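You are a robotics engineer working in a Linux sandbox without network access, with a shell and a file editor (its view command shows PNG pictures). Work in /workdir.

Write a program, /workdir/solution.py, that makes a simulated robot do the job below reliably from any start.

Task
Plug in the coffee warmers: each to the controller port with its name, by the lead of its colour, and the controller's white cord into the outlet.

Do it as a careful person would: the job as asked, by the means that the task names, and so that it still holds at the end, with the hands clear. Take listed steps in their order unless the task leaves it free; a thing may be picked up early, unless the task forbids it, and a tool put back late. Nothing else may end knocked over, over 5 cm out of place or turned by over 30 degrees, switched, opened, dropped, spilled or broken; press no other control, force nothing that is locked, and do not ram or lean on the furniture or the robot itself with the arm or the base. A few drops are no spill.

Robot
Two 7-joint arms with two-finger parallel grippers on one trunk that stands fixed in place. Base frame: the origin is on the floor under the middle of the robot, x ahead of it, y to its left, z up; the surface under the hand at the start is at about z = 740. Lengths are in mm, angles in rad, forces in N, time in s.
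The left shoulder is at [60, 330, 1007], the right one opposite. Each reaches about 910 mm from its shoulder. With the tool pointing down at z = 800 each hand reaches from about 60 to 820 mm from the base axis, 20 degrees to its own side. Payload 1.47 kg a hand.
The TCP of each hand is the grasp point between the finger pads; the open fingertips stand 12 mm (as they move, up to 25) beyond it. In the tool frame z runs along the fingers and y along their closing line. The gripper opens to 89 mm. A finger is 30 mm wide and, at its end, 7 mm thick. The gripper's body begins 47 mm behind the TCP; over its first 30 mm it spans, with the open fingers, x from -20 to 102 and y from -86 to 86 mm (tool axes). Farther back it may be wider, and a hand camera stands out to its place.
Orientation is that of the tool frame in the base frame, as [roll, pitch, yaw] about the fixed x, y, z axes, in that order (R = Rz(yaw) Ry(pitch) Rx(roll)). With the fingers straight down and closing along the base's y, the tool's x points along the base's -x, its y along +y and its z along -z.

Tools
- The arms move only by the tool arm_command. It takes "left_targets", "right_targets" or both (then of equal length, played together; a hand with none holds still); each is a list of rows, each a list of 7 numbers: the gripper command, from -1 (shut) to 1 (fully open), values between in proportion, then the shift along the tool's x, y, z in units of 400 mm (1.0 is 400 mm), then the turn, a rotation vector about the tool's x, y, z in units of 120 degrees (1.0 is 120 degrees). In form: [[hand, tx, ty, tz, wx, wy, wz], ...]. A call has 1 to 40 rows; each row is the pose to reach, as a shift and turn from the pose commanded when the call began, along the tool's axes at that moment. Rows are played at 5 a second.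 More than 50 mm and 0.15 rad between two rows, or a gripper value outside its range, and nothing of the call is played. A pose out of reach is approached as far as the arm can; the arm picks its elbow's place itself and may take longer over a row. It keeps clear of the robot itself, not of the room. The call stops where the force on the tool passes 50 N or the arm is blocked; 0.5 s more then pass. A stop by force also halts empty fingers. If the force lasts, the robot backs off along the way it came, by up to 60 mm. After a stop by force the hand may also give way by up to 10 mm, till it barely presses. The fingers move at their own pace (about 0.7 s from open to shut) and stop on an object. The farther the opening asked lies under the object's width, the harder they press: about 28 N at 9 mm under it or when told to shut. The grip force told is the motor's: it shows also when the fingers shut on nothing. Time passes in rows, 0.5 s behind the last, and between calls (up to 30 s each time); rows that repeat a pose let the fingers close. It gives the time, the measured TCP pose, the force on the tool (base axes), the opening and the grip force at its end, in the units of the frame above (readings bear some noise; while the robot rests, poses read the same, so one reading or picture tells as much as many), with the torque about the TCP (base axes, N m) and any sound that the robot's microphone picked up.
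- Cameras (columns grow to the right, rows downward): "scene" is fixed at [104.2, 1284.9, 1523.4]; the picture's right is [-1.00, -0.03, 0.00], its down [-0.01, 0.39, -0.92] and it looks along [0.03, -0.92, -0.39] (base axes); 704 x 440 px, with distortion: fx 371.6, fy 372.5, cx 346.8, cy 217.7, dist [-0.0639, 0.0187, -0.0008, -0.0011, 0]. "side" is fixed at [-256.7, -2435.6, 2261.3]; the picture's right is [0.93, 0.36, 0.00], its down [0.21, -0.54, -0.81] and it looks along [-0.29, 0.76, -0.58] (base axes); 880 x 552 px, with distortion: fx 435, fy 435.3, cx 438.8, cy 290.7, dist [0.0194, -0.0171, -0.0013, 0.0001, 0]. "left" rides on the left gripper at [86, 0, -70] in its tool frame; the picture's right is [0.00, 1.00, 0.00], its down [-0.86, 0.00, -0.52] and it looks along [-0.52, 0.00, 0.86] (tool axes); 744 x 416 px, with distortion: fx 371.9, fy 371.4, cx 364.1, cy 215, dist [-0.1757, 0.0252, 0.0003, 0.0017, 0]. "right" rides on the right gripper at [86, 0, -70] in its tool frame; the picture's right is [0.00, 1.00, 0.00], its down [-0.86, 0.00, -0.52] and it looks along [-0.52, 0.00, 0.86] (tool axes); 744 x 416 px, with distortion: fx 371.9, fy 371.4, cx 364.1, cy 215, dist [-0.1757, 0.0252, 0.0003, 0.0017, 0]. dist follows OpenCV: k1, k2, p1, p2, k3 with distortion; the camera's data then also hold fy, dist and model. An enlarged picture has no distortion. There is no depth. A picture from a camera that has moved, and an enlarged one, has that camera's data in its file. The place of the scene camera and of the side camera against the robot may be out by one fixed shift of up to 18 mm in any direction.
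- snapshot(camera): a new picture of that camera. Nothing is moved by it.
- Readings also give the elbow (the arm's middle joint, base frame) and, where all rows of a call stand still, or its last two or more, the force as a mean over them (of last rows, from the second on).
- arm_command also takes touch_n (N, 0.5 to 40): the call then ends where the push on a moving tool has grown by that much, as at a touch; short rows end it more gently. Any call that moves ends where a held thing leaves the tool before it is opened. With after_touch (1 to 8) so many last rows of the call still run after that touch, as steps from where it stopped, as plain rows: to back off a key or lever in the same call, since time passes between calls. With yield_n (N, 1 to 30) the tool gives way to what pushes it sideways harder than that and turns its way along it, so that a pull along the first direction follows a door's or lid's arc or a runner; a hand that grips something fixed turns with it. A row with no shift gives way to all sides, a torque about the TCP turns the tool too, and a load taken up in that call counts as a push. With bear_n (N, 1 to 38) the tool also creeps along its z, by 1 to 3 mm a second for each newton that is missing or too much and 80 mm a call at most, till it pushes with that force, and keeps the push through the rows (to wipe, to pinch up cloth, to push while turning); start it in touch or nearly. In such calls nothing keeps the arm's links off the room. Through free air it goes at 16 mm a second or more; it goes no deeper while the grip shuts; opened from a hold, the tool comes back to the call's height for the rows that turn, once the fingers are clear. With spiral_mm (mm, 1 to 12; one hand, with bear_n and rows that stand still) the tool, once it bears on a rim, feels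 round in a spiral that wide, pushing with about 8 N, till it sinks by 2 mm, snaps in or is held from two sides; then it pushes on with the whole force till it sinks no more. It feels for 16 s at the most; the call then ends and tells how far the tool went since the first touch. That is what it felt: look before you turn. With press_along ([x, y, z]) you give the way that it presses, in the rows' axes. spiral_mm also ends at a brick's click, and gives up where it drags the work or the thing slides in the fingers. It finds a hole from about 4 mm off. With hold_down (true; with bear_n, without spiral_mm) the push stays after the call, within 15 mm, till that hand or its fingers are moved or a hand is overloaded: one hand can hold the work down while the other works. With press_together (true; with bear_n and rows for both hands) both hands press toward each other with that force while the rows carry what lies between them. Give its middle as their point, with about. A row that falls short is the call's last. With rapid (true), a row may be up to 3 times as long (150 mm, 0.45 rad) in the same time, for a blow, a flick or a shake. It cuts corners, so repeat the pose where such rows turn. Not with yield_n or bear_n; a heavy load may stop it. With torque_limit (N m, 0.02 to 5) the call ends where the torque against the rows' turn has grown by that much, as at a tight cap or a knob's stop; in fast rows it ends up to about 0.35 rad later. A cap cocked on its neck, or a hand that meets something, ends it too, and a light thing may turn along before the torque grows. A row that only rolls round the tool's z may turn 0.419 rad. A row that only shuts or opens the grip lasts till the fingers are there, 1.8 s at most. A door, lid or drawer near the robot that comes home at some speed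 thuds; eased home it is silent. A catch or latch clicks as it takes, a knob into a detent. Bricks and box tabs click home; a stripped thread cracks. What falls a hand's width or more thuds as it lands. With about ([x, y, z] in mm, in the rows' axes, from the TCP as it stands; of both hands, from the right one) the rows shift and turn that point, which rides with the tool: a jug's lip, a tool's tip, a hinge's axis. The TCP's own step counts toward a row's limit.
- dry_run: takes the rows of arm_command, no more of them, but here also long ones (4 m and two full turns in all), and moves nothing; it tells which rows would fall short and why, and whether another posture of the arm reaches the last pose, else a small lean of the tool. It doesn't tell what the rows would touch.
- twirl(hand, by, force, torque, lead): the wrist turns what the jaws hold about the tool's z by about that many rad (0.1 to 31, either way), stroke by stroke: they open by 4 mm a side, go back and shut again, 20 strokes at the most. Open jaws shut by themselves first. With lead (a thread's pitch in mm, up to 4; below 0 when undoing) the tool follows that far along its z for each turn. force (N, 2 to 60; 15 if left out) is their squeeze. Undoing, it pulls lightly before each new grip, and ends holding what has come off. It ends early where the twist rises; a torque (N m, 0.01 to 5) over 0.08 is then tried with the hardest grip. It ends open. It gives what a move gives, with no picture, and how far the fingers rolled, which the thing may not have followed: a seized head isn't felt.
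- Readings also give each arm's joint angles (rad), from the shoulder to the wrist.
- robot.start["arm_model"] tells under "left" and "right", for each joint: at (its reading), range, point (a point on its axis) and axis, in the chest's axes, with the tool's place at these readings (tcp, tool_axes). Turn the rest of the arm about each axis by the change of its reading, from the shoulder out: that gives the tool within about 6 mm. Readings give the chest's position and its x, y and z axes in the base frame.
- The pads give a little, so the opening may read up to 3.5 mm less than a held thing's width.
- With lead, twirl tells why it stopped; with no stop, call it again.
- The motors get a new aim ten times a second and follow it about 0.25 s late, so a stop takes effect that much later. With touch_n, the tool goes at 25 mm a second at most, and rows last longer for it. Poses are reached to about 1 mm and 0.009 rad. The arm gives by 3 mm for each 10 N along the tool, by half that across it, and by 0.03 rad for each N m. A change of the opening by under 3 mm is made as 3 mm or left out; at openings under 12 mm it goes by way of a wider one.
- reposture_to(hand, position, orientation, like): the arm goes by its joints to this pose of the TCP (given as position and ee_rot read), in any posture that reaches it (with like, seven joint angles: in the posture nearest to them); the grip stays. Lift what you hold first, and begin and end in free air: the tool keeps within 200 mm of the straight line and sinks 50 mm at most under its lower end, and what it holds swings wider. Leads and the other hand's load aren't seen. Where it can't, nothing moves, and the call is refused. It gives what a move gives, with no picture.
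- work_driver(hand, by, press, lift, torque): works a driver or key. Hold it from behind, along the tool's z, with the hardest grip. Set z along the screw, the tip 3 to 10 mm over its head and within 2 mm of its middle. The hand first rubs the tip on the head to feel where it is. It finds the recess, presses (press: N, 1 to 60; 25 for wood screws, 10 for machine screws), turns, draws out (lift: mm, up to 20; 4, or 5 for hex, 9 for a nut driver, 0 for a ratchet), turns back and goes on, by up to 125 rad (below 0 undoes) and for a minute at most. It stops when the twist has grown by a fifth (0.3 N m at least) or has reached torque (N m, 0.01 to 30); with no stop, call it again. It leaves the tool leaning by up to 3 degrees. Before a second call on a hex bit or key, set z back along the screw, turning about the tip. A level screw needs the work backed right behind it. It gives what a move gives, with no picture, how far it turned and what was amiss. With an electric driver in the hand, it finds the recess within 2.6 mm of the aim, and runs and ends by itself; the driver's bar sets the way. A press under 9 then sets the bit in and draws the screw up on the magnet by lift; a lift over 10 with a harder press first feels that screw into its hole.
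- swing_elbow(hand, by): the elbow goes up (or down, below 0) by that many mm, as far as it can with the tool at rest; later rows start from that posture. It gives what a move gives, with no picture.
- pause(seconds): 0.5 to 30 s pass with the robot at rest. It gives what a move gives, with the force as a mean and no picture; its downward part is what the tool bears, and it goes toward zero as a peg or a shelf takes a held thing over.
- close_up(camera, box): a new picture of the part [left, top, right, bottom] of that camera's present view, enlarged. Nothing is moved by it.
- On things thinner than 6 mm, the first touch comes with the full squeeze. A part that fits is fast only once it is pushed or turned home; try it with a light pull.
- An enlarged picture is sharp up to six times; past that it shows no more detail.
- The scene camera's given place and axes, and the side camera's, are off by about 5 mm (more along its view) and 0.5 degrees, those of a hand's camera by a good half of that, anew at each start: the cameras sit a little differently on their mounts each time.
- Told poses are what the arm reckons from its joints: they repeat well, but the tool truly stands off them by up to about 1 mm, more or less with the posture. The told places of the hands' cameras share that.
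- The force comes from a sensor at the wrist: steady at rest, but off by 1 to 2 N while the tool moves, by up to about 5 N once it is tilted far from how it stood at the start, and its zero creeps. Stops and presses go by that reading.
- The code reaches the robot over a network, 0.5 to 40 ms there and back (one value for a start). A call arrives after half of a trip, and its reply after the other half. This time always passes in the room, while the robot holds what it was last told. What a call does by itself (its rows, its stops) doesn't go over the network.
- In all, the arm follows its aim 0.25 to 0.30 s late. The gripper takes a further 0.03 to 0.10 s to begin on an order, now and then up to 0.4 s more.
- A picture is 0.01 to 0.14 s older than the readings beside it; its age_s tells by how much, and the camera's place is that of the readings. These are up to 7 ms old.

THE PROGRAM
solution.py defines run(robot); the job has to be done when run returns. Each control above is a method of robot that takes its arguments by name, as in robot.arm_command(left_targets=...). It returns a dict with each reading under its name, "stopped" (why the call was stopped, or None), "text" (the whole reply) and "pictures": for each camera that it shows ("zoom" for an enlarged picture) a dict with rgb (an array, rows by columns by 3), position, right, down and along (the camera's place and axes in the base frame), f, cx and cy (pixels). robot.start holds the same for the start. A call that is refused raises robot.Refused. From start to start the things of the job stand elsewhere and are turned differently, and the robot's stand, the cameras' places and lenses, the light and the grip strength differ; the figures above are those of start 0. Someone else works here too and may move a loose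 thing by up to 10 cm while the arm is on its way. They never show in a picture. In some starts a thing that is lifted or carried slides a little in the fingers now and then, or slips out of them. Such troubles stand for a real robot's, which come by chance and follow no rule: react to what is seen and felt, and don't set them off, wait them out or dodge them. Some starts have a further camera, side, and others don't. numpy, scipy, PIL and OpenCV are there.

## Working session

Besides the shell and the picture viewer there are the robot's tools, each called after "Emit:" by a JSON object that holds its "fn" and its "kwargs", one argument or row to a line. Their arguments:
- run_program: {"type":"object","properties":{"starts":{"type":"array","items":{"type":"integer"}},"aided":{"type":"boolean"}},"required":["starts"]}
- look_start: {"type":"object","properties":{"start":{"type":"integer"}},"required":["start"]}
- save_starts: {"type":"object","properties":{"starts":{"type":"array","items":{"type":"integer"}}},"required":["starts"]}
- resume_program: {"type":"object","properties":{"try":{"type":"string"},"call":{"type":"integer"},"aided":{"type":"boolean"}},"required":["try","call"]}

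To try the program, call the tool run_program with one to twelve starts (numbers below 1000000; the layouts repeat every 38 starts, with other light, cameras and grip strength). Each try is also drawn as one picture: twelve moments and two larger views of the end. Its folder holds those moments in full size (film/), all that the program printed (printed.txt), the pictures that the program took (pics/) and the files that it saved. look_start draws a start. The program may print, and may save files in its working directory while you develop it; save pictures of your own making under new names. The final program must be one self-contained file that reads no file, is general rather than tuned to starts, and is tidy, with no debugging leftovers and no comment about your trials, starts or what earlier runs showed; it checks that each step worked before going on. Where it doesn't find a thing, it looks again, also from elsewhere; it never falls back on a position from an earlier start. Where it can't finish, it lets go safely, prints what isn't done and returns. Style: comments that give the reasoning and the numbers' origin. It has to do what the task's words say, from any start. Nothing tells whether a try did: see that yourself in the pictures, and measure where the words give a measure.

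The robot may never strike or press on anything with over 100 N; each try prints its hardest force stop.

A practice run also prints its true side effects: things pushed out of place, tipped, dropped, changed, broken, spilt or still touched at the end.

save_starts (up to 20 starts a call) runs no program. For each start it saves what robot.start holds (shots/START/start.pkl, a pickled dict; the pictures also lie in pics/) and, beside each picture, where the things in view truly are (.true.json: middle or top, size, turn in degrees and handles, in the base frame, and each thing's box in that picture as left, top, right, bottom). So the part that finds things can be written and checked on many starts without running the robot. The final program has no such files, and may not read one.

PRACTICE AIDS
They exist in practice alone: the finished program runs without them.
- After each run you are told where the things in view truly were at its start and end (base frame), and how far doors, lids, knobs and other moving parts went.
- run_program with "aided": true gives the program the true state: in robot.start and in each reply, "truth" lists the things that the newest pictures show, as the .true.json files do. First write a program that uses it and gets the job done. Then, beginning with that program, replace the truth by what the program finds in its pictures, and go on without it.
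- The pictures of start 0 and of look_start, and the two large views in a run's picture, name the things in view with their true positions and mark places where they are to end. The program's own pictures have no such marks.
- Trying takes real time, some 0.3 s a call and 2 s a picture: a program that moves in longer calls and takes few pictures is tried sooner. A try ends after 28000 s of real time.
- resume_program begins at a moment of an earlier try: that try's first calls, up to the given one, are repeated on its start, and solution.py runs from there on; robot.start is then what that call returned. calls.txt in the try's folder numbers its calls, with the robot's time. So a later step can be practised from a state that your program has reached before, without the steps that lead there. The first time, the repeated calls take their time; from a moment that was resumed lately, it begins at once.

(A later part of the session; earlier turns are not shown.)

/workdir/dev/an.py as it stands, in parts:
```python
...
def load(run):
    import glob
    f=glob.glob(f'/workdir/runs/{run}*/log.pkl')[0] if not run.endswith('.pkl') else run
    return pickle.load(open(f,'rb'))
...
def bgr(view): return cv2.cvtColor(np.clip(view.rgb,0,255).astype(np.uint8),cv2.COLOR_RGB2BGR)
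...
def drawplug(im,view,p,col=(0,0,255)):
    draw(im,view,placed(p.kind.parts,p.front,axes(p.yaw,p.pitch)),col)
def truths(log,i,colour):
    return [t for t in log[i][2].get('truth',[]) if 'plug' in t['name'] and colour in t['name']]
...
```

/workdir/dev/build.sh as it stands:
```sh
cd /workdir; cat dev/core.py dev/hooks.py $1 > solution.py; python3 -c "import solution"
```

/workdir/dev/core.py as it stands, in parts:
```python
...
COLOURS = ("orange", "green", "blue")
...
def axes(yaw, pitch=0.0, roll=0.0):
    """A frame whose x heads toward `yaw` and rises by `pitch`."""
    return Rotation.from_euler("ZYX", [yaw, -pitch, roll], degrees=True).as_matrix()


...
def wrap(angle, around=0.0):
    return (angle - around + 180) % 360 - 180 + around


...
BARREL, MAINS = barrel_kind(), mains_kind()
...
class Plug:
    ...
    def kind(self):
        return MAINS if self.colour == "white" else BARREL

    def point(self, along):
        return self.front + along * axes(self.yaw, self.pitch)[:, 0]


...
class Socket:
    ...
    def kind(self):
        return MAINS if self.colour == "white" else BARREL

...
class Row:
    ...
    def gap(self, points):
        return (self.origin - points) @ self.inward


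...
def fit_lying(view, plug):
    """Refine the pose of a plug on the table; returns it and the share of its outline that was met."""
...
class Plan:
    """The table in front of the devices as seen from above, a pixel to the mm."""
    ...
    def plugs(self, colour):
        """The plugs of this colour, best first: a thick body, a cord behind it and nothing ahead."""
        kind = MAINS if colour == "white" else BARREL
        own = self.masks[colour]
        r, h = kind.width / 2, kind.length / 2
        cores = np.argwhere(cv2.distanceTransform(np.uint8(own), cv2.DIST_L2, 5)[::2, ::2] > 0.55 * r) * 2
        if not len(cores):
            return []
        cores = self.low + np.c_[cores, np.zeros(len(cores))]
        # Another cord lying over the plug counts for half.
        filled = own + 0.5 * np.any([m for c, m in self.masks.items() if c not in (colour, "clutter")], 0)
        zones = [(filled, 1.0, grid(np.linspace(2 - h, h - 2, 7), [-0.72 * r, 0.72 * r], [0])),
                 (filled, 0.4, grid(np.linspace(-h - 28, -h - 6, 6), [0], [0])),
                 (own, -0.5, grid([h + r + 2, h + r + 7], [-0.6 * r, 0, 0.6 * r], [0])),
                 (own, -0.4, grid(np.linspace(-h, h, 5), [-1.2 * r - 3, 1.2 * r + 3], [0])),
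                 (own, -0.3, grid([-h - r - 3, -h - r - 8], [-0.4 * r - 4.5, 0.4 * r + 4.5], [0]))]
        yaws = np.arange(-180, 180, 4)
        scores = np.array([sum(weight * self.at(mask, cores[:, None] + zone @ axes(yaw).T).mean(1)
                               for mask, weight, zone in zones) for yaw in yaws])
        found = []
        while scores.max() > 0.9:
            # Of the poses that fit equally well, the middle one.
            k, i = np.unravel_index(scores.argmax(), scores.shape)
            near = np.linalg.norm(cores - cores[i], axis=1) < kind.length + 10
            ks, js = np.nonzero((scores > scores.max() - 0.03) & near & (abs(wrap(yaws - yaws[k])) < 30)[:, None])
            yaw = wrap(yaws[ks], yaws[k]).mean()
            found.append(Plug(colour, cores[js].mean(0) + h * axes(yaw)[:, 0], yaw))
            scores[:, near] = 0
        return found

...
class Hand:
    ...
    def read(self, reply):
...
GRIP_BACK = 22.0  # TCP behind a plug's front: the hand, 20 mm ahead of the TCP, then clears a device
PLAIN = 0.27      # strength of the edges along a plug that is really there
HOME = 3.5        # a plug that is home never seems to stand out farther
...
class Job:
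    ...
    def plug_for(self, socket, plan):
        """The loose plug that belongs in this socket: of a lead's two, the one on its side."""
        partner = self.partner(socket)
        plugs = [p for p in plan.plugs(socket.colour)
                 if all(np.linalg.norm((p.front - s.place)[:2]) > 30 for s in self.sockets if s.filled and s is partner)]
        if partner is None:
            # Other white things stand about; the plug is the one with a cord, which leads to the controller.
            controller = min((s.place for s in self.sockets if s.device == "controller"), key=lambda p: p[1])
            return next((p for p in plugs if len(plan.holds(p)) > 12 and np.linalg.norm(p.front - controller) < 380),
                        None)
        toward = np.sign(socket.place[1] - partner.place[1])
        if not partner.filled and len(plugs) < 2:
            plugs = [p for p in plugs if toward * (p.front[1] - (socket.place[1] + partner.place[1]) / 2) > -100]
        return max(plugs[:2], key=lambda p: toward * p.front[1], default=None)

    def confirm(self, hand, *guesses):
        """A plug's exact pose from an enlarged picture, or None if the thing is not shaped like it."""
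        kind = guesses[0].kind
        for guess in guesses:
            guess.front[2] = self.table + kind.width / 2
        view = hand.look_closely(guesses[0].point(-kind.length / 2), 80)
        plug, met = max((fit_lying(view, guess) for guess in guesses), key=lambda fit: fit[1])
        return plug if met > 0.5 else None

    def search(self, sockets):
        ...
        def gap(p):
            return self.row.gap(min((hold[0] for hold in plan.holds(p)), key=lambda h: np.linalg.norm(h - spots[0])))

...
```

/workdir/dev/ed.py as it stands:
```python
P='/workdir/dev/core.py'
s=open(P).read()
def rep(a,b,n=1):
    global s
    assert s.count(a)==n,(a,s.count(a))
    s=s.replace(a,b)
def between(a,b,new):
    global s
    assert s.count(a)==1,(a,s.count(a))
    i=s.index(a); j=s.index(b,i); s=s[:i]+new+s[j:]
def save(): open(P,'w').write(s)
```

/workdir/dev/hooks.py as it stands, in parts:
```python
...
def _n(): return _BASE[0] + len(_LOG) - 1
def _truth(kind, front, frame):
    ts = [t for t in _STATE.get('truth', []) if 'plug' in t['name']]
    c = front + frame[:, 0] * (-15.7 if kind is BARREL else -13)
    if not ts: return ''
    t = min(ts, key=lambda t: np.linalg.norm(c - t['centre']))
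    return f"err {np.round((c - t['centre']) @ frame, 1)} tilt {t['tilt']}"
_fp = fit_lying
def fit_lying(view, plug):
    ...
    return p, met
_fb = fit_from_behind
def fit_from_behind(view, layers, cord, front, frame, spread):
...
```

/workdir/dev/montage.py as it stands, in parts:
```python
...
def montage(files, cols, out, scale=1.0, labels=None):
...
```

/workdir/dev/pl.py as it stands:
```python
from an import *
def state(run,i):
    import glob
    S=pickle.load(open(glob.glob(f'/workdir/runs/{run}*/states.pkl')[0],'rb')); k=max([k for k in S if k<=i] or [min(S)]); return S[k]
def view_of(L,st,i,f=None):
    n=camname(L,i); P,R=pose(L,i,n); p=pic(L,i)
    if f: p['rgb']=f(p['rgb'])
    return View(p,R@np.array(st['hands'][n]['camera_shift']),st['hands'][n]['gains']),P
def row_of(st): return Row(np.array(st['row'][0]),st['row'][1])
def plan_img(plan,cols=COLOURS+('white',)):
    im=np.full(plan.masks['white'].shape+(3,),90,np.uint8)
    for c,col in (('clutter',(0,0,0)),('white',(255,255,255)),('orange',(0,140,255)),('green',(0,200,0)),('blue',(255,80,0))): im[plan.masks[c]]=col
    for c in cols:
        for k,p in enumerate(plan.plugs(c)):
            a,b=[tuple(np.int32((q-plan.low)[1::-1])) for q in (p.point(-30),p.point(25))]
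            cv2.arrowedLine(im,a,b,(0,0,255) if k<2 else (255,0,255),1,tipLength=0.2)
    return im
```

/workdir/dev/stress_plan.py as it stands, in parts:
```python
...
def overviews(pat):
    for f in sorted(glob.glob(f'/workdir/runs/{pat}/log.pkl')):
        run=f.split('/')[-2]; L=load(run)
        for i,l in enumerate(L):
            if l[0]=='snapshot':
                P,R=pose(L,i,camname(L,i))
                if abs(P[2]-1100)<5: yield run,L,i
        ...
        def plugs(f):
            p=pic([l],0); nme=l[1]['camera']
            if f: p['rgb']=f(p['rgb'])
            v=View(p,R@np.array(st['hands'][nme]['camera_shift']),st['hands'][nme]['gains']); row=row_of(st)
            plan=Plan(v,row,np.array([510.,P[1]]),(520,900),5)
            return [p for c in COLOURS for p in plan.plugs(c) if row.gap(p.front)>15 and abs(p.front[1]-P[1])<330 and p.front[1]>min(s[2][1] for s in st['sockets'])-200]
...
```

```bash
cd /workdir && for s in 40 42 44 49; do echo == $s; awk '/rank white/{f=1} f' runs/021_start$s/trace.txt | grep -E "rank|lying|behind|standoff the outlet|setback" | cut -c1-130 | head -14; done; echo; echo "min met of accepted lying fits:"; cat runs/014*/trace.txt runs/015*/trace.txt runs/020*/trace.txt runs/021*/trace.txt | grep -o "met [0-9.]*" | sort | uniq -c | head -30; cat runs/020*/trace.txt runs/021*/trace.txt | grep -o "strength [0-9.]*" | sort | uniq -c | head -12
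```

```text
== 40
      rank white gap 112 y -280 yaw -2 [0.0, 1.0, 0.0, 0.0] 
    [lying 380] [ 556.9 -276.   753. ] yaw 3.4 pitch 0.8 met 0.97 err [-0.1  0.3 -1.2] tilt 90
    [lying 386] [ 555.6 -276.7  754.1] yaw 3.1 pitch 0.3 met 0.68 err [-1.4 -0.3 -0. ] tilt 90
    [behind 396] [-0.2 -0.5  0.2  0.3] strength 0.28 err [-0.9 -0.4  0.5] tilt 90
    [behind 416] [6.9 0.1 0.  0.4] strength 0.15 err [-1.2 -0.3  0.9] tilt 90
    standoff the outlet -0.3
    [behind 422] [ 3.2  0.2 -0.2 -0.4] strength 0.43 err [-0.8  0.3 -0.3] tilt 91
    [behind 424] [ 3.3 -0.1 -0.1 -1.3] strength 0.43 err [-1.  -0.1 -0.2] tilt 90
    [behind 426] [ 3.3  0.7 -0.5 -1.3] strength 0.42 err [-1.2  0.8 -0.6] tilt 90
    [behind 432] [2.4 0.6 0.8 0.1] strength 0.44 err [-1.1  0.1  0.3] tilt 91
    [behind 434] [ 1.9 -0.5  0.6 -0.2] strength 0.43 err [-2.7 -0.4  0.4] tilt 91
    [behind 436] [3.6 0.  1.2 0.1] strength 0.46 err [-0.9 -0.1  0.5] tilt 90
    [behind 440] [6.9 0.  0.1 0.3] strength 0.14 err [-1.2 -0.4  0.9] tilt 90
    standoff the outlet -0.4
== 42
      rank white gap 51 y -540 yaw -1 [0.0, 1.0, 0.0, 1.0] {'clutter'}
    [lying 379] [ 672.5 -540.6  754. ] yaw -2.8 pitch -0.4 met 0.03 err [  81.1 -192.2    0.6] tilt 90
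      rank white gap 123 y -347 yaw -6 [0.0, 1.0, 0.0, 0.0] 
    [lying 383] [ 599.8 -346.9  754.4] yaw -1.9 pitch 0.4 met 0.98 err [-1.1 -2.5  0.3] tilt 90
    [lying 387] [ 599.1 -343.8  755.1] yaw -1.5 pitch 0.3 met 0.85 err [-1.9  0.5  1. ] tilt 90
    [lying 387] [ 599.2 -343.8  755.2] yaw -1.5 pitch 0.7 met 0.86 err [-1.8  0.5  1. ] tilt 90
    [behind 398] [ 1.3 -0.1 -1.   0.4] strength 0.41 err [-1.3 -0.1 -0.4] tilt 90
    [behind 419] [ 7.2 -0.2  0.   1.2] strength 0.19 err [-0.5 -0.2 -0.1] tilt 91
    standoff the outlet -0.6
    [behind 425] [ 3.3 -0.1 -0.2 -0.8] strength 0.47 err [-1.6  0.2  0.5] tilt 90
    [behind 427] [ 2.9  0.  -0.2 -1.4] strength 0.47 err [-2.   0.4  0.4] tilt 90
    [behind 429] [ 3.6 -0.  -0.3 -0.6] strength 0.45 err [-1.5  0.3  0.4] tilt 91
    [behind 435] [2.7 0.7 0.3 0.4] strength 0.46 err [-1.1  0.5 -0.6] tilt 91
    [behind 437] [ 2.4 -0.3  0.3 -0.3] strength 0.47 err [-1.9 -0.2  0.1] tilt 91
== 44
      rank white gap 78 y -294 yaw 5 [0.0, 1.0, 0.0, 0.0] 
    [lying 297] [ 586.5 -292.9  755. ] yaw 4.5 pitch -0.6 met 0.81 err [-0.6 -1.9  1.1] tilt 90
    [lying 301] [ 584.7 -291.3  755.3] yaw 4.7 pitch 0.1 met 0.85 err [-2.3 -0.2  1.3] tilt 90
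    [lying 301] [ 584.6 -291.4  755.2] yaw 4.7 pitch -0.5 met 0.83 err [-2.4 -0.2  1.3] tilt 90
    [behind 313] [ 1.7 -0.1 -1.6  0.5] strength 0.38 err [-1.1 -0.1 -0.4] tilt 91
    [behind 332] [ 6.5 -0.6  0.4  0.5] strength 0.22 err [-1.8 -1.1  1. ] tilt 90
    standoff the outlet -0.3
    [behind 338] [ 3.4 -0.6 -0.2 -0.9] strength 0.43 err [-0.5  0.1  0.8] tilt 90
    [behind 340] [ 3.6 -0.4 -0.1 -1.1] strength 0.46 err [-0.2  0.4  1. ] tilt 90
    [behind 342] [ 3.1  0.3 -0.  -0.8] strength 0.42 err [-0.4  0.5  1. ] tilt 90
    [behind 348] [ 2.5  0.1  0.7 -0.3] strength 0.52 err [-1.3 -0.7  0.2] tilt 90
    [behind 350] [2.5 0.  0.9 0.3] strength 0.54 err [-1.9 -0.8  0.3] tilt 91
    [behind 352] [2.4 0.3 0.5 0.5] strength 0.57 err [-2.1 -0.4  1.2] tilt 91
    [behind 356] [ 7.  -0.4  0.3  0.6] strength 0.22 err [-1.3 -0.9  0.9] tilt 90
== 49
      rank white gap 118 y -276 yaw 0 [0.0, 1.0, 0.0, 0.0] 
    [lying 310] [ 551.8 -272.3  753.5] yaw 1.2 pitch 0.6 met 0.97 err [-3.2 -0.5 -0.6] tilt 90
    [lying 316] [ 554.8 -271.7  754.1] yaw 1.4 pitch 0.2 met 0.76 err [-0.2  0.   0. ] tilt 90
    [lying 316] [ 554.6 -271.6  754.5] yaw 1.4 pitch 1.2 met 0.80 err [-0.4  0.   0.3] tilt 90
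    [behind 328] [ 0.3 -0.  -0.9 -0.6] strength 0.33 err [-0.3 -0.3  0.3] tilt 90
    [behind 349] [ 6.9 -0.   0.1  0.1] strength 0.11 err [-0.6  0.1  0.6] tilt 91
    standoff the outlet -0.3
    [behind 355] [ 3.5 -0.1 -0.4 -1.1] strength 0.42 err [-0.9 -0.3  0.4] tilt 90
    [behind 357] [ 2.7 -0.  -0.2 -1.7] strength 0.45 err [-2.8 -0.4  0.3] tilt 90
    [behind 359] [ 3.4 -0.1 -0.2 -0.5] strength 0.41 err [-2.2  0.  -0.1] tilt 91
    [behind 365] [2.7 0.2 0.5 0.1] strength 0.53 err [-1.  -0.2 -0.7] tilt 91
    [behind 367] [ 2.5  0.2  0.5 -1. ] strength 0.53 err [-1.8  0.6  0.3] tilt 90
    [behind 369] [ 2.1  0.3  0.7 -1.1] strength 0.59 err [-2.   0.7  0.4] tilt 90
    [behind 373] [ 6.6 -0.   0.1  0.8] strength 0.16 err [-0.8  0.1  0.5] tilt 91

min met of accepted lying fits:
      1 met 0.03
      1 met 0.08
      1 met 0.09
      1 met 0.17
      1 met 0.25
      1 met 0.29
      1 met 0.31
      1 met 0.47
      2 met 0.68
      1 met 0.73
      1 met 0.76
      1 met 0.77
      1 met 0.78
      1 met 0.80
      2 met 0.81
      4 met 0.82
      9 met 0.83
     19 met 0.84
     24 met 0.85
     14 met 0.86
      5 met 0.87
      5 met 0.88
      1 met 0.89
      2 met 0.90
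      2 met 0.91
     30 met 0.92
     61 met 0.93
     54 met 0.94
     29 met 0.95
     88 met 0.96
      1 strength 0.11
      1 strength 0.14
      1 strength 0.15
      1 strength 0.16
      1 strength 0.18
      1 strength 0.19
      2 strength 0.22
      2 strength 0.25
      4 strength 0.26
      1 strength 0.27
      2 strength 0.28
      1 strength 0.29
```

```bash
cd /workdir && grep -E "met 0\.[0-6]" runs/014*/trace.txt runs/015*/trace.txt runs/016*/trace.txt runs/020*/trace.txt runs/021*/trace.txt | cut -c1-170; for s in 42 40; do grep -vE "lying|behind|push|held|standoff|touch" runs/021_start$s/trace.txt | cut -c1-140 | head -60; done
```

```text
runs/014_start6/trace.txt:    [lying 347] [ 596.3 -289.4  755.2] yaw 8.1 pitch -1.4 met 0.29 err [ 8.3 -1.4  1.7] tilt 90
runs/014_start8/trace.txt:    [lying 246] [444.7 309.2 745.8] yaw 91.2 pitch 1.2 met 0.68 err [-3.4  3.  -0.5] tilt 90
runs/015_start41/trace.txt:    [lying 487] [ 652.9 -423.3  753.9] yaw 158.4 pitch -0.7 met 0.08 err [-56.7  -6.2  -0.6] tilt 90
runs/015_start41/trace.txt:    [lying 526] [ 645.6 -380.2  755.3] yaw 14.1 pitch -0.6 met 0.17 err [12.5  0.7  1.6] tilt 90
runs/016_start77/trace.txt:    [lying 286] [534.9 533.3 747. ] yaw -107.3 pitch 0.2 met 0.27 err [13.5  2.7  0.9] tilt 90
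runs/016_start77/trace.txt:    [lying 287] [416.6 421.8 747. ] yaw -133.2 pitch 0.2 met 0.30 err [7.3 0.6 0.9] tilt 90
runs/016_start77/trace.txt:    [lying 312] [500.2 487.8 747. ] yaw -119.6 pitch -0.2 met 0.26 err [  2.8   0.4 -11.9] tilt 90
runs/020_start79/trace.txt:    [lying 310] [ 648.3 -423.3  753.3] yaw 144.7 pitch 0.5 met 0.09 err [-57.  -19.8  -0.4] tilt 90
runs/021_start40/trace.txt:    [lying 144] [483.7 -53.5 746. ] yaw 111.3 pitch -0.1 met 0.31 err [16.4 -1.5  0.1] tilt 90
runs/021_start40/trace.txt:    [lying 148] [498.1 -52.2 746.2] yaw 76.7 pitch 0.1 met 0.25 err [16.1  3.3  0.2] tilt 90
runs/021_start40/trace.txt:    [lying 386] [ 555.6 -276.7  754.1] yaw 3.1 pitch 0.3 met 0.68 err [-1.4 -0.3 -0. ] tilt 90
runs/021_start42/trace.txt:    [lying 48] [659.9 -48.5 747. ] yaw -90.2 pitch -0.2 met 0.47 err [-4.2 -1.1  1.1] tilt 90
runs/021_start42/trace.txt:    [lying 379] [ 672.5 -540.6  754. ] yaw -2.8 pitch -0.4 met 0.03 err [  81.1 -192.2    0.6] tilt 90
[hook gain] 250 {'g': np.float64(2.0)}
[cal] [-0.6  0.7  2.1] [-0.8  3.5  4.4] row [699.3  77.6 740. ] 0.09 call 43
[sockets] oc[ 699.7 -178.2  779.7] ow[699.  265.4 780.3] gc[700.1 -42.2 779.2] gw[698.9 425.4 780.5] bc[ 699.6 -109.9  779.7] bw[698.8 105.3
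[call 43]
      rank orange gap 40 y -19 yaw -88 [0.0, 0.0, 2.0, 1.0] {'white'}
      rank blue gap 70 y -183 yaw -85 [0.0, 1.0, 0.0, 0.0] 
the controller's HOT WATER port: blue plug at [ 631. -204.], heading -86
[call 82]
      rank orange gap 40 y -38 yaw -85 [0.0, 0.0, 0.0, 0.0] 
      rank green gap 252 y -213 yaw -98 [0.0, 1.0, 2.0, 0.0] 
the controller's DECAF port: orange plug at [661. -61.], heading -83
    [hook 87] orange
[call 100]
      rank orange gap 62 y -36 yaw -89 [0.0, 1.0, 0.0, 0.0] 
      rank green gap 255 y -223 yaw -100 [0.0, 1.0, 3.0, 0.0] 
the controller's DECAF port: orange plug at [639. -61.], heading -90
[call 140]
      rank green gap 252 y -214 yaw -98 [0.0, 1.0, 0.0, 0.0] 
the controller's REGULAR port: green plug at [ 445. -234.], heading -100
[call 179]
      rank orange gap 78 y 391 yaw 81 [0.0, 1.0, 0.0, 1.0] {'blue'}
      rank green gap 142 y 393 yaw 78 [0.0, 1.0, 4.0, 0.0] 
      rank blue gap 97 y 383 yaw 81 [0.0, 1.0, 0.0, 1.0] {'orange'}
the warmer's HOT WATER port: blue plug at [606. 406.], heading 82
    [make_room 186]
    [draw_out 186] blue
    [lay_down 199]
[call 203]
      rank orange gap 109 y 335 yaw 51 [0.0, 1.0, 0.0, 1.0] {'blue'}
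      rank green gap 142 y 393 yaw 78 [0.0, 1.0, 3.0, 0.0] 
      rank blue gap 135 y 337 yaw 51 [0.0, 1.0, 0.0, 1.0] {'orange', 'green'}
the warmer's HOT WATER port: blue plug at [578. 355.], heading 53
    [make_room 208]
    [draw_out 208] green
    [lay_down 219]
[call 223]
      rank orange gap 110 y 334 yaw 53 [0.0, 1.0, 0.0, 1.0] {'blue'}
      rank green gap 203 y 396 yaw 77 [0.0, 1.0, 3.0, 0.0] 
      rank blue gap 134 y 339 yaw 55 [0.0, 1.0, 0.0, 1.0] {'orange'}
the warmer's HOT WATER port: blue plug at [577. 357.], heading 57
    [make_room 228]
    [draw_out 228] blue
    [draw_out 228] orange
    [lay_down 238]
[call 242]
      rank orange gap 124 y 252 yaw 37 [0.0, 1.0, 0.0, 0.0] 
      rank green gap 211 y 377 yaw 67 [0.0, 1.0, 3.0, 0.0] 
      rank blue gap 147 y 327 yaw 50 [0.0, 1.0, 0.0, 0.0] 
the warmer's HOT WATER port: blue plug at [567. 344.], heading 52
[call 281]
      rank orange gap 124 y 252 yaw 35 [0.0, 1.0, 0.0, 0.0] 
      rank green gap 211 y 377 yaw 66 [0.0, 1.0, 0.0, 0.0] 
the warmer's DECAF port: orange plug at [594. 266.], heading 38
[call 319]
      rank green gap 211 y 377 yaw 67 [0.0, 1.0, 0.0, 0.0] 
the warmer's REGULAR port: green plug at [497. 398.], heading 68
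[call 371]
      rank white gap 51 y -540 yaw -1 [0.0, 1.0, 0.0, 1.0] {'clutter'}
      rank white gap 123 y -347 yaw -6 [0.0, 1.0, 0.0, 0.0] 
the outlet: white plug at [ 600. -347.], heading -2
[hook gain] 272 {'g': np.float64(1.7215189873417722)}
[cal] [3.7 0.5 0.5] [-1.2 -2.2  3.8] row [649.6 127.4 739.6] -0.02 call 43
[sockets] oc[ 649.3 -128.2  779.3] ow[649.5 315.  779.5] gc[650.4   7.5 779.5] gw[649.8 475.1 779.8] bc[649.3 -59.9 779.7] bw[649.4 155.  77
[call 43]
      rank orange gap 157 y -77 yaw -85 [0.0, 1.0, 2.0, 0.0] 
      rank green gap 37 y -85 yaw -88 [0.0, 0.0, 0.0, 0.0] 
      rank blue gap 88 y -127 yaw -90 [0.0, 1.0, 1.0, 0.0] 
the controller's REGULAR port: green plug at [ 614. -108.], heading -91
    [hook 48] green
[call 57]
      rank orange gap 156 y -84 yaw -84 [0.0, 1.0, 2.0, 0.0] 
      rank green gap 62 y -84 yaw -98 [0.0, 1.0, 0.0, 0.0] 
      rank blue gap 88 y -127 yaw -90 [0.0, 1.0, 1.0, 0.0] 
the controller's REGULAR port: green plug at [ 585. -107.], heading -98
[call 98]
      rank orange gap 155 y -89 yaw -80 [0.0, 1.0, 2.0, 0.0] 
      rank blue gap 88 y -128 yaw -90 [0.0, 1.0, 0.0, 0.0] 
the controller's HOT WATER port: blue plug at [ 562. -149.], heading -91
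[call 139]
      rank orange gap 157 y -75 yaw 108 [0.0, 1.0, 0.0, 0.0] 
      rank orange gap 159 y -74 yaw 80 [0.0, 1.0, 0.0, 0.0] 
      rank orange gap 157 y -84 yaw -86 [0.0, 1.0, 0.0, 0.0] 
the controller's DECAF port: orange plug at [ 495. -100.], heading -86
[call 188]
      rank orange gap 193 y 425 yaw 90 [0.0, 1.0, 0.0, 0.0] 
      rank green gap 45 y 528 yaw 88 [0.0, 0.0, 2.0, 0.0] 
      rank blue gap 77 y 482 yaw 88 [0.0, 1.0, 0.0, 0.0] 
the warmer's REGULAR port: green plug at [605. 550.], heading 91
    [hook 195] green
[call 207]
      rank orange gap 193 y 426 yaw 90 [0.0, 1.0, 0.0, 0.0] 
      rank green gap 62 y 526 yaw 101 [0.0, 1.0, 2.0, 0.0] 
      rank blue gap 77 y 483 yaw 88 [0.0, 1.0, 0.0, 0.0] 
the warmer's HOT WATER port: blue plug at [574. 506.], heading 89
    [make_room 216]
    [draw_out 216] blue
    [lay_down 229]
[call 233]
      rank orange gap 192 y 425 yaw 90 [0.0, 1.0, 0.0, 0.0] 
      rank green gap 62 y 527 yaw 101 [0.0, 1.0, 2.0, 0.0] 
      rank blue gap 138 y 483 yaw 89 [0.0, 1.0, 0.0, 0.0] 
the warmer's HOT WATER port: blue plug at [513. 505.], heading 90
[call 269]
      rank orange gap 193 y 416 yaw 89 [0.0, 1.0, 0.0, 0.0] 
      rank green gap 63 y 526 yaw 98 [0.0, 1.0, 0.0, 0.0] 
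the warmer's DECAF port: orange plug at [457. 439.], heading 91
[call 307]
      rank green gap 62 y 526 yaw 96 [0.0, 1.0, 0.0, 0.0] 
the warmer's REGULAR port: green plug at [585. 549.], heading 98
[call 361]
      rank white gap 112 y -280 yaw -2 [0.0, 1.0, 0.0, 0.0] 
the outlet: white plug at [ 557. -276.], heading 3
    [inspect 416]
all seven plugs are in
[cpu] 18 pics 84
```

```bash
cd /workdir && cat > dev/t4.py <<'E'
from stress_plan import *
import re,time
# seated / loose gaps
seated=[];loose=[];other=[]
for pat in ('014*','015*','020*'):
  for run,L,i in list(overviews(pat))[::2]:
    st=state(run,i); v,P=view_of(L,st,i); row=row_of(st); plan=Plan(v,row,np.array([510.,P[1]]),(520,900),5)
    for c in COLOURS:
        T=[np.array(t['centre']) for t in truths(L,i,c)]
        for p in plan.plugs(c):
            if not T: continue
            t=min(T,key=lambda t:np.linalg.norm((t-p.point(-14))[:2])); d=np.linalg.norm((t-p.point(-14))[:2])
            (seated if t[2]>770 and d<70 else loose if d<15 else other).append((round(row.gap(p.front)),round(d),run,i,c,np.round(p.front[:2]).tolist(),round(P[1])))
print('seated',len(seated),sorted(seated)[::-1][:8]); print('loose',len(loose),sorted(loose)[:4]); print('other',len(other),sorted(other))
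E
dev/py dev/t4.py
```

```text
seated 99 [(8, 40, '020_start77', 206, 'blue', [643.0, -35.0], 401), (5, 38, '015_start47', 501, 'blue', [645.0, 28.0], -400), (5, 38, '015_start39', 226, 'blue', [645.0, -33.0], 401), (2, 40, '015_start39', 287, 'blue', [648.0, -53.0], 400), (2, 11, '015_start39', 433, 'orange', [648.0, -68.0], -225), (1, 29, '020_start77', 206, 'green', [649.0, 28.0], 401), (1, 29, '015_start39', 226, 'green', [648.0, 28.0], 401), (1, 9, '020_start123', 343, 'orange', [650.0, -269.0], -400)]
loose 174 [(18, 2, '014_start7', 216, 'green', [680.0, 482.0], 400), (38, 2, '015_start47', 182, 'orange', [613.0, -290.0], -276), (41, 2, '015_start41', 245, 'blue', [658.0, 423.0], 400), (41, 2, '015_start47', 61, 'green', [609.0, -140.0], -209)]
other 17 [(80, 248, '014_start4', 59, 'orange', [619.0, 351.0], -110), (101, 92, '015_start39', 287, 'orange', [549.0, -35.0], 400), (101, 101, '015_start39', 349, 'orange', [549.0, -60.0], 400), (102, 99, '014_start11', 258, 'blue', [548.0, -58.0], 400), (102, 101, '014_start4', 196, 'green', [598.0, -54.0], 400), (104, 101, '015_start47', 501, 'blue', [545.0, 33.0], -400), (104, 101, '015_start47', 544, 'blue', [546.0, 33.0], -400), (106, 96, '020_start77', 206, 'orange', [545.0, -35.0], 401), (113, 111, '015_start38', 349, 'blue', [587.0, -57.0], 400), (119, 113, '020_start123', 343, 'blue', [531.0, 34.0], -400), (127, 123, '015_start38', 288, 'blue', [573.0, -59.0], 400), (160, 156, '014_start6', 216, 'blue', [490.0, -36.0], 400), (166, 157, '015_start41', 400, 'green', [533.0, -37.0], 399), (170, 237, '020_start195', 340, 'orange', [480.0, 98.0], -326), (174, 169, '014_start6', 279, 'blue', [475.0, -36.0], 400), (204, 185, '014_start5', 256, 'green', [447.0, -37.0], 399), (205, 189, '020_start195', 258, 'green', [445.0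, -35.0], 400)]
```

```bash
cd /workdir && cat > dev/t5.py <<'E'
from pl import *
import time
C=[('014_start6',347,'white',596.3,-289.4,8.1),('014_start8',246,'green',444.7,309.2,91.2),('015_start41',487,'white',652.9,-423.3,158.4),('015_start41',526,'white',645.6,-380.2,14.1),
('016_start77',286,'blue',534.9,533.3,-107),('016_start77',287,'green',416.6,421.8,-133),('016_start77',312,'blue',500.2,487.8,-119.6),('020_start79',310,'white',648.3,-423.3,144.7),
('021_start40',144,'orange',483.7,-53.5,111),('021_start40',148,'orange',498.1,-52.2,76.7),('021_start42',48,'orange',659.9,-48.5,-90),('021_start42',379,'white',672.5,-540.6,-2.8)]
ims=[]
for run,i,c,x,y,yaw in C:
    L=load(run); st=state(run,i); v,P=view_of(L,st,i); g=Plug(c,np.array([x,y,0.]),yaw); g.front[2]=740+g.kind.width/2
    t=time.time()
    fits=[fit_lying(v,Plug(c,g.point(a),g.yaw+t)) for a,t in ((0,0),(-9,0),(9,0),(-g.kind.length-4,180),(-g.kind.length-13,180))]
    print(run,i,[round(f[1],2) for f in fits],round(time.time()-t,2))
    im=bgr(v); drawplug(im,v,g,(255,0,255)); drawplug(im,v,max(fits,key=lambda f:f[1])[0]); ims.append(im)
montage(ims,3,'/workdir/view/a.png',0.7,[f'{c[0][4:]} {c[1]}' for c in C])
E
dev/py dev/t5.py
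```

```text
014_start6 347 [np.float64(0.81), np.float64(0.79), np.float64(0.23), np.float64(0.68), np.float64(0.68)] 0.5
014_start8 246 [np.float64(0.71), np.float64(0.7), np.float64(0.83), np.float64(0.49), np.float64(0.22)] 0.34
015_start41 487 [np.float64(0.01), np.float64(0.01), np.float64(0.1), np.float64(0.08), np.float64(0.03)] 0.35
015_start41 526 [np.float64(0.85), np.float64(0.84), np.float64(0.17), np.float64(0.72), np.float64(0.73)] 0.27
016_start77 286 [np.float64(0.27), np.float64(0.28), np.float64(0.21), np.float64(0.27), np.float64(0.94)] 0.42
016_start77 287 [np.float64(0.29), np.float64(0.62), np.float64(0.25), np.float64(0.94), np.float64(0.93)] 0.28
016_start77 312 [np.float64(0.25), np.float64(0.65), np.float64(0.22), np.float64(0.51), np.float64(0.97)] 0.25
020_start79 310 [np.float64(0.08), np.float64(0.04), np.float64(0.11), np.float64(0.09), np.float64(0.01)] 0.37
021_start40 144 [np.float64(0.28), np.float64(0.24), np.float64(0.25), np.float64(0.22), np.float64(0.88)] 0.32
021_start40 148 [np.float64(0.23), np.float64(0.32), np.float64(0.16), np.float64(0.22), np.float64(0.92)] 0.27
021_start42 48 [np.float64(0.85), np.float64(0.42), np.float64(0.86), np.float64(0.35), np.float64(0.24)] 0.34
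021_start42 379 [np.float64(0.18), np.float64(0.19), np.float64(0.05), np.float64(0.18), np.float64(0.19)] 0.32
```

View /workdir/view/a.png

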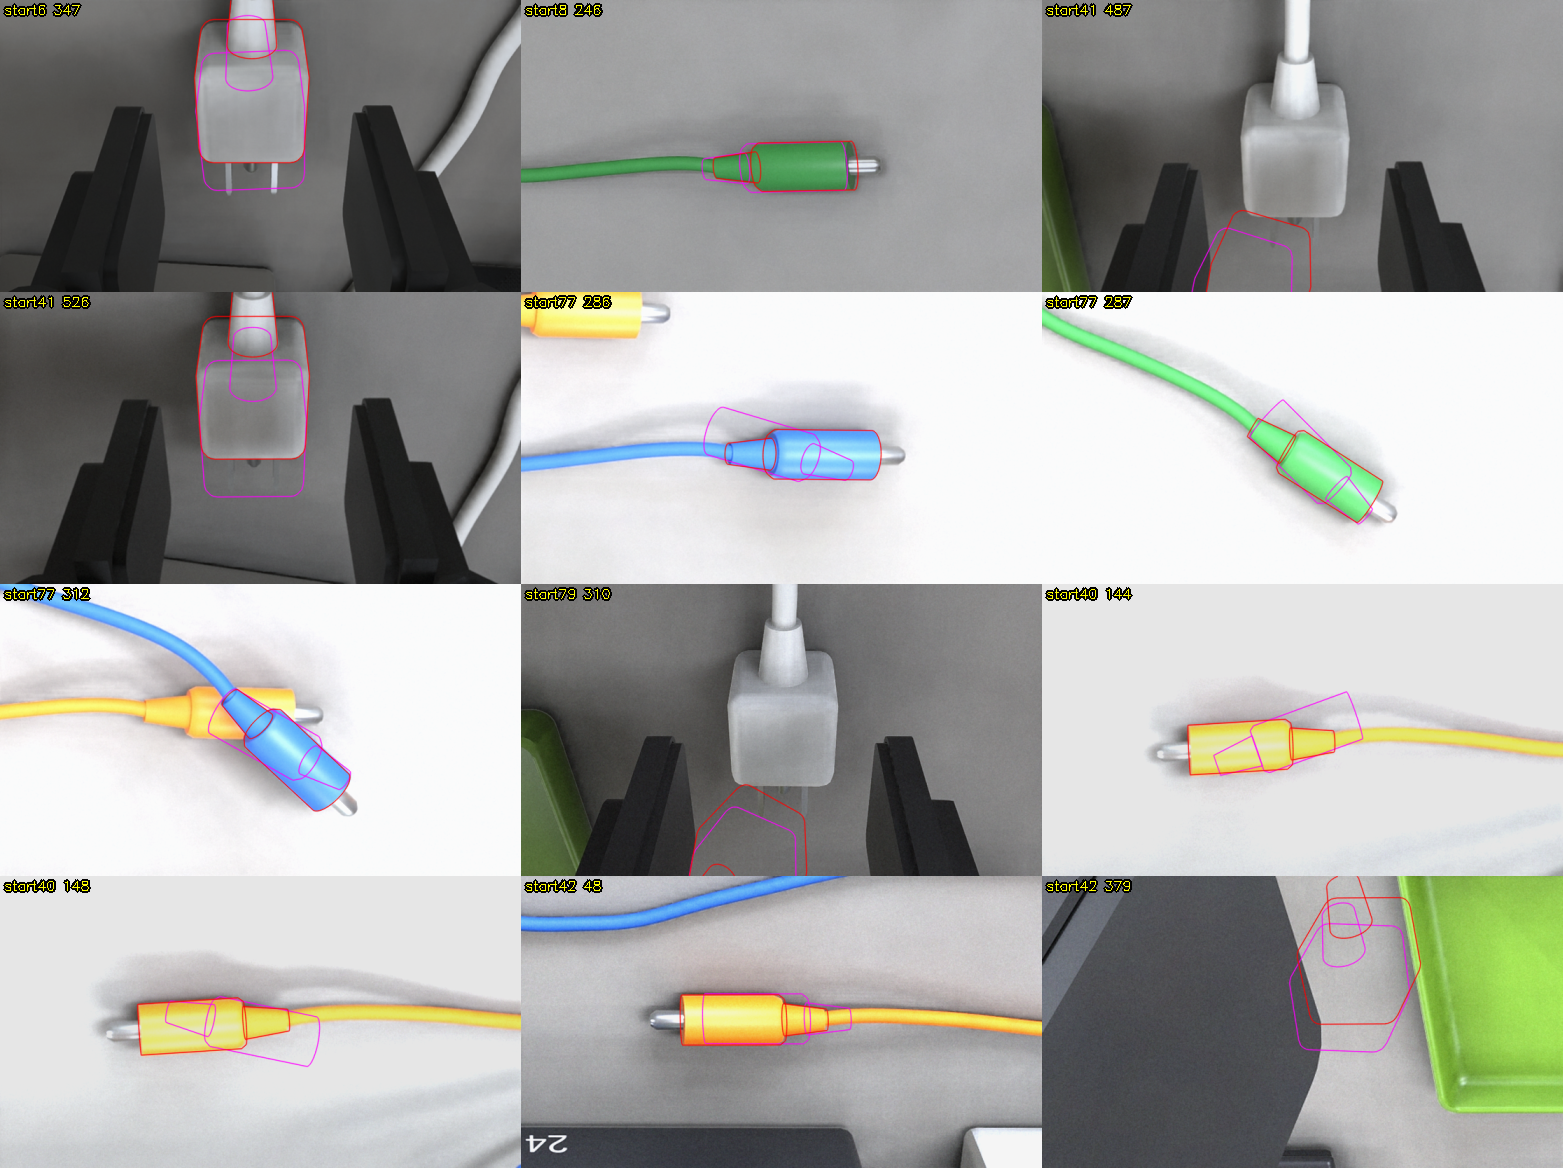

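```bash
cd /workdir && cat > dev/e1.py <<'E'
from ed import *
rep('''        plug, met = max((fit_lying(view, guess) for guess in guesses), key=lambda fit: fit[1])
        return plug if met > 0.5 else None
''','''        # A guess may be out along the plug; of a slim one, the relief's end may have been taken for the front.
        errors = [(0, 0), (-9, 0), (9, 0)] + [(-41, 180)] * (kind is BARREL)
        plug, met = max((fit_lying(view, Plug(guess.colour, guess.point(along), wrap(guess.yaw + turn)))
                         for guess in guesses for along, turn in errors), key=lambda fit: fit[1])
        return plug if met > 0.5 else None
''')
rep('''        cores = np.argwhere(cv2.distanceTransform(np.uint8(own), cv2.DIST_L2, 5)[::2, ::2] > 0.55 * r) * 2
''','''        depth = cv2.distanceTransform(np.pad(np.uint8(own), 1), cv2.DIST_L2, 5)[1:-1, 1:-1]
        cores = np.argwhere(depth[::2, ::2] > 0.55 * r) * 2
''')
rep('''        plugs = [p for p in plan.plugs(socket.colour)
                 if all(np.linalg.norm((p.front - s.place)[:2]) > 30 for s in self.sockets if s.filled and s is partner)]
''','''        plugs = [p for p in plan.plugs(socket.colour) if self.row.gap(p.front) > 4]  # the others are seated
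''')
rep("PLAIN = 0.27      # strength of the edges along a plug that is really there","PLAIN = 0.22      # least strength of the edges along a plug that is really there")
save()
E
dev/py dev/e1.py; dev/py dev/t4.py
python - <<'E'
import re
s=open('/workdir/dev/hooks.py').read()
a=s.index('_fp = fit_lying'); b=s.index('_fb = fit_from_behind')
s=s[:a]+'''_fp = fit_lying; _FITS = []
def fit_lying(view, plug):
    _FITS.append(_fp(view, plug)); return _FITS[-1]
_cf = Job.confirm
def _confirm(s, *a):
    _FITS.clear(); r = _cf(s, *a); p, met = max(_FITS, key=lambda f: f[1])
    print(f'    [lying {_n()}] {np.round(p.front,1)} yaw {p.yaw:.1f} pitch {p.pitch:.1f} met {met:.2f}', [round(float(f[1]), 2) for f in _FITS], _truth(p.kind, p.front, axes(p.yaw, p.pitch)))
    return r
Job.confirm = _confirm
'''+s[b:]
open('/workdir/dev/hooks.py','w').write(s)
E
sh dev/build.sh
```

```text
seated 99 [(8, 35, '015_start39', 226, 'blue', [642.0, -31.0], 401), (7, 36, '020_start77', 206, 'blue', [643.0, -31.0], 401), (5, 38, '015_start47', 501, 'blue', [645.0, 28.0], -400), (2, 36, '015_start39', 287, 'blue', [648.0, -48.0], 400), (2, 11, '015_start39', 433, 'orange', [648.0, -68.0], -225), (1, 29, '020_start77', 206, 'green', [649.0, 28.0], 401), (1, 29, '015_start39', 226, 'green', [648.0, 28.0], 401), (1, 9, '020_start123', 343, 'orange', [650.0, -269.0], -400)]
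loose 174 [(18, 2, '014_start7', 216, 'green', [680.0, 482.0], 400), (38, 2, '015_start47', 182, 'orange', [613.0, -290.0], -276), (41, 2, '015_start41', 245, 'blue', [658.0, 423.0], 400), (41, 2, '015_start47', 61, 'green', [609.0, -140.0], -209)]
other 3 [(102, 99, '015_start47', 544, 'blue', [547.0, 32.0], -400), (102, 100, '015_start47', 501, 'blue', [547.0, 32.0], -400), (170, 237, '020_start195', 340, 'orange', [480.0, 98.0], -326)]
```

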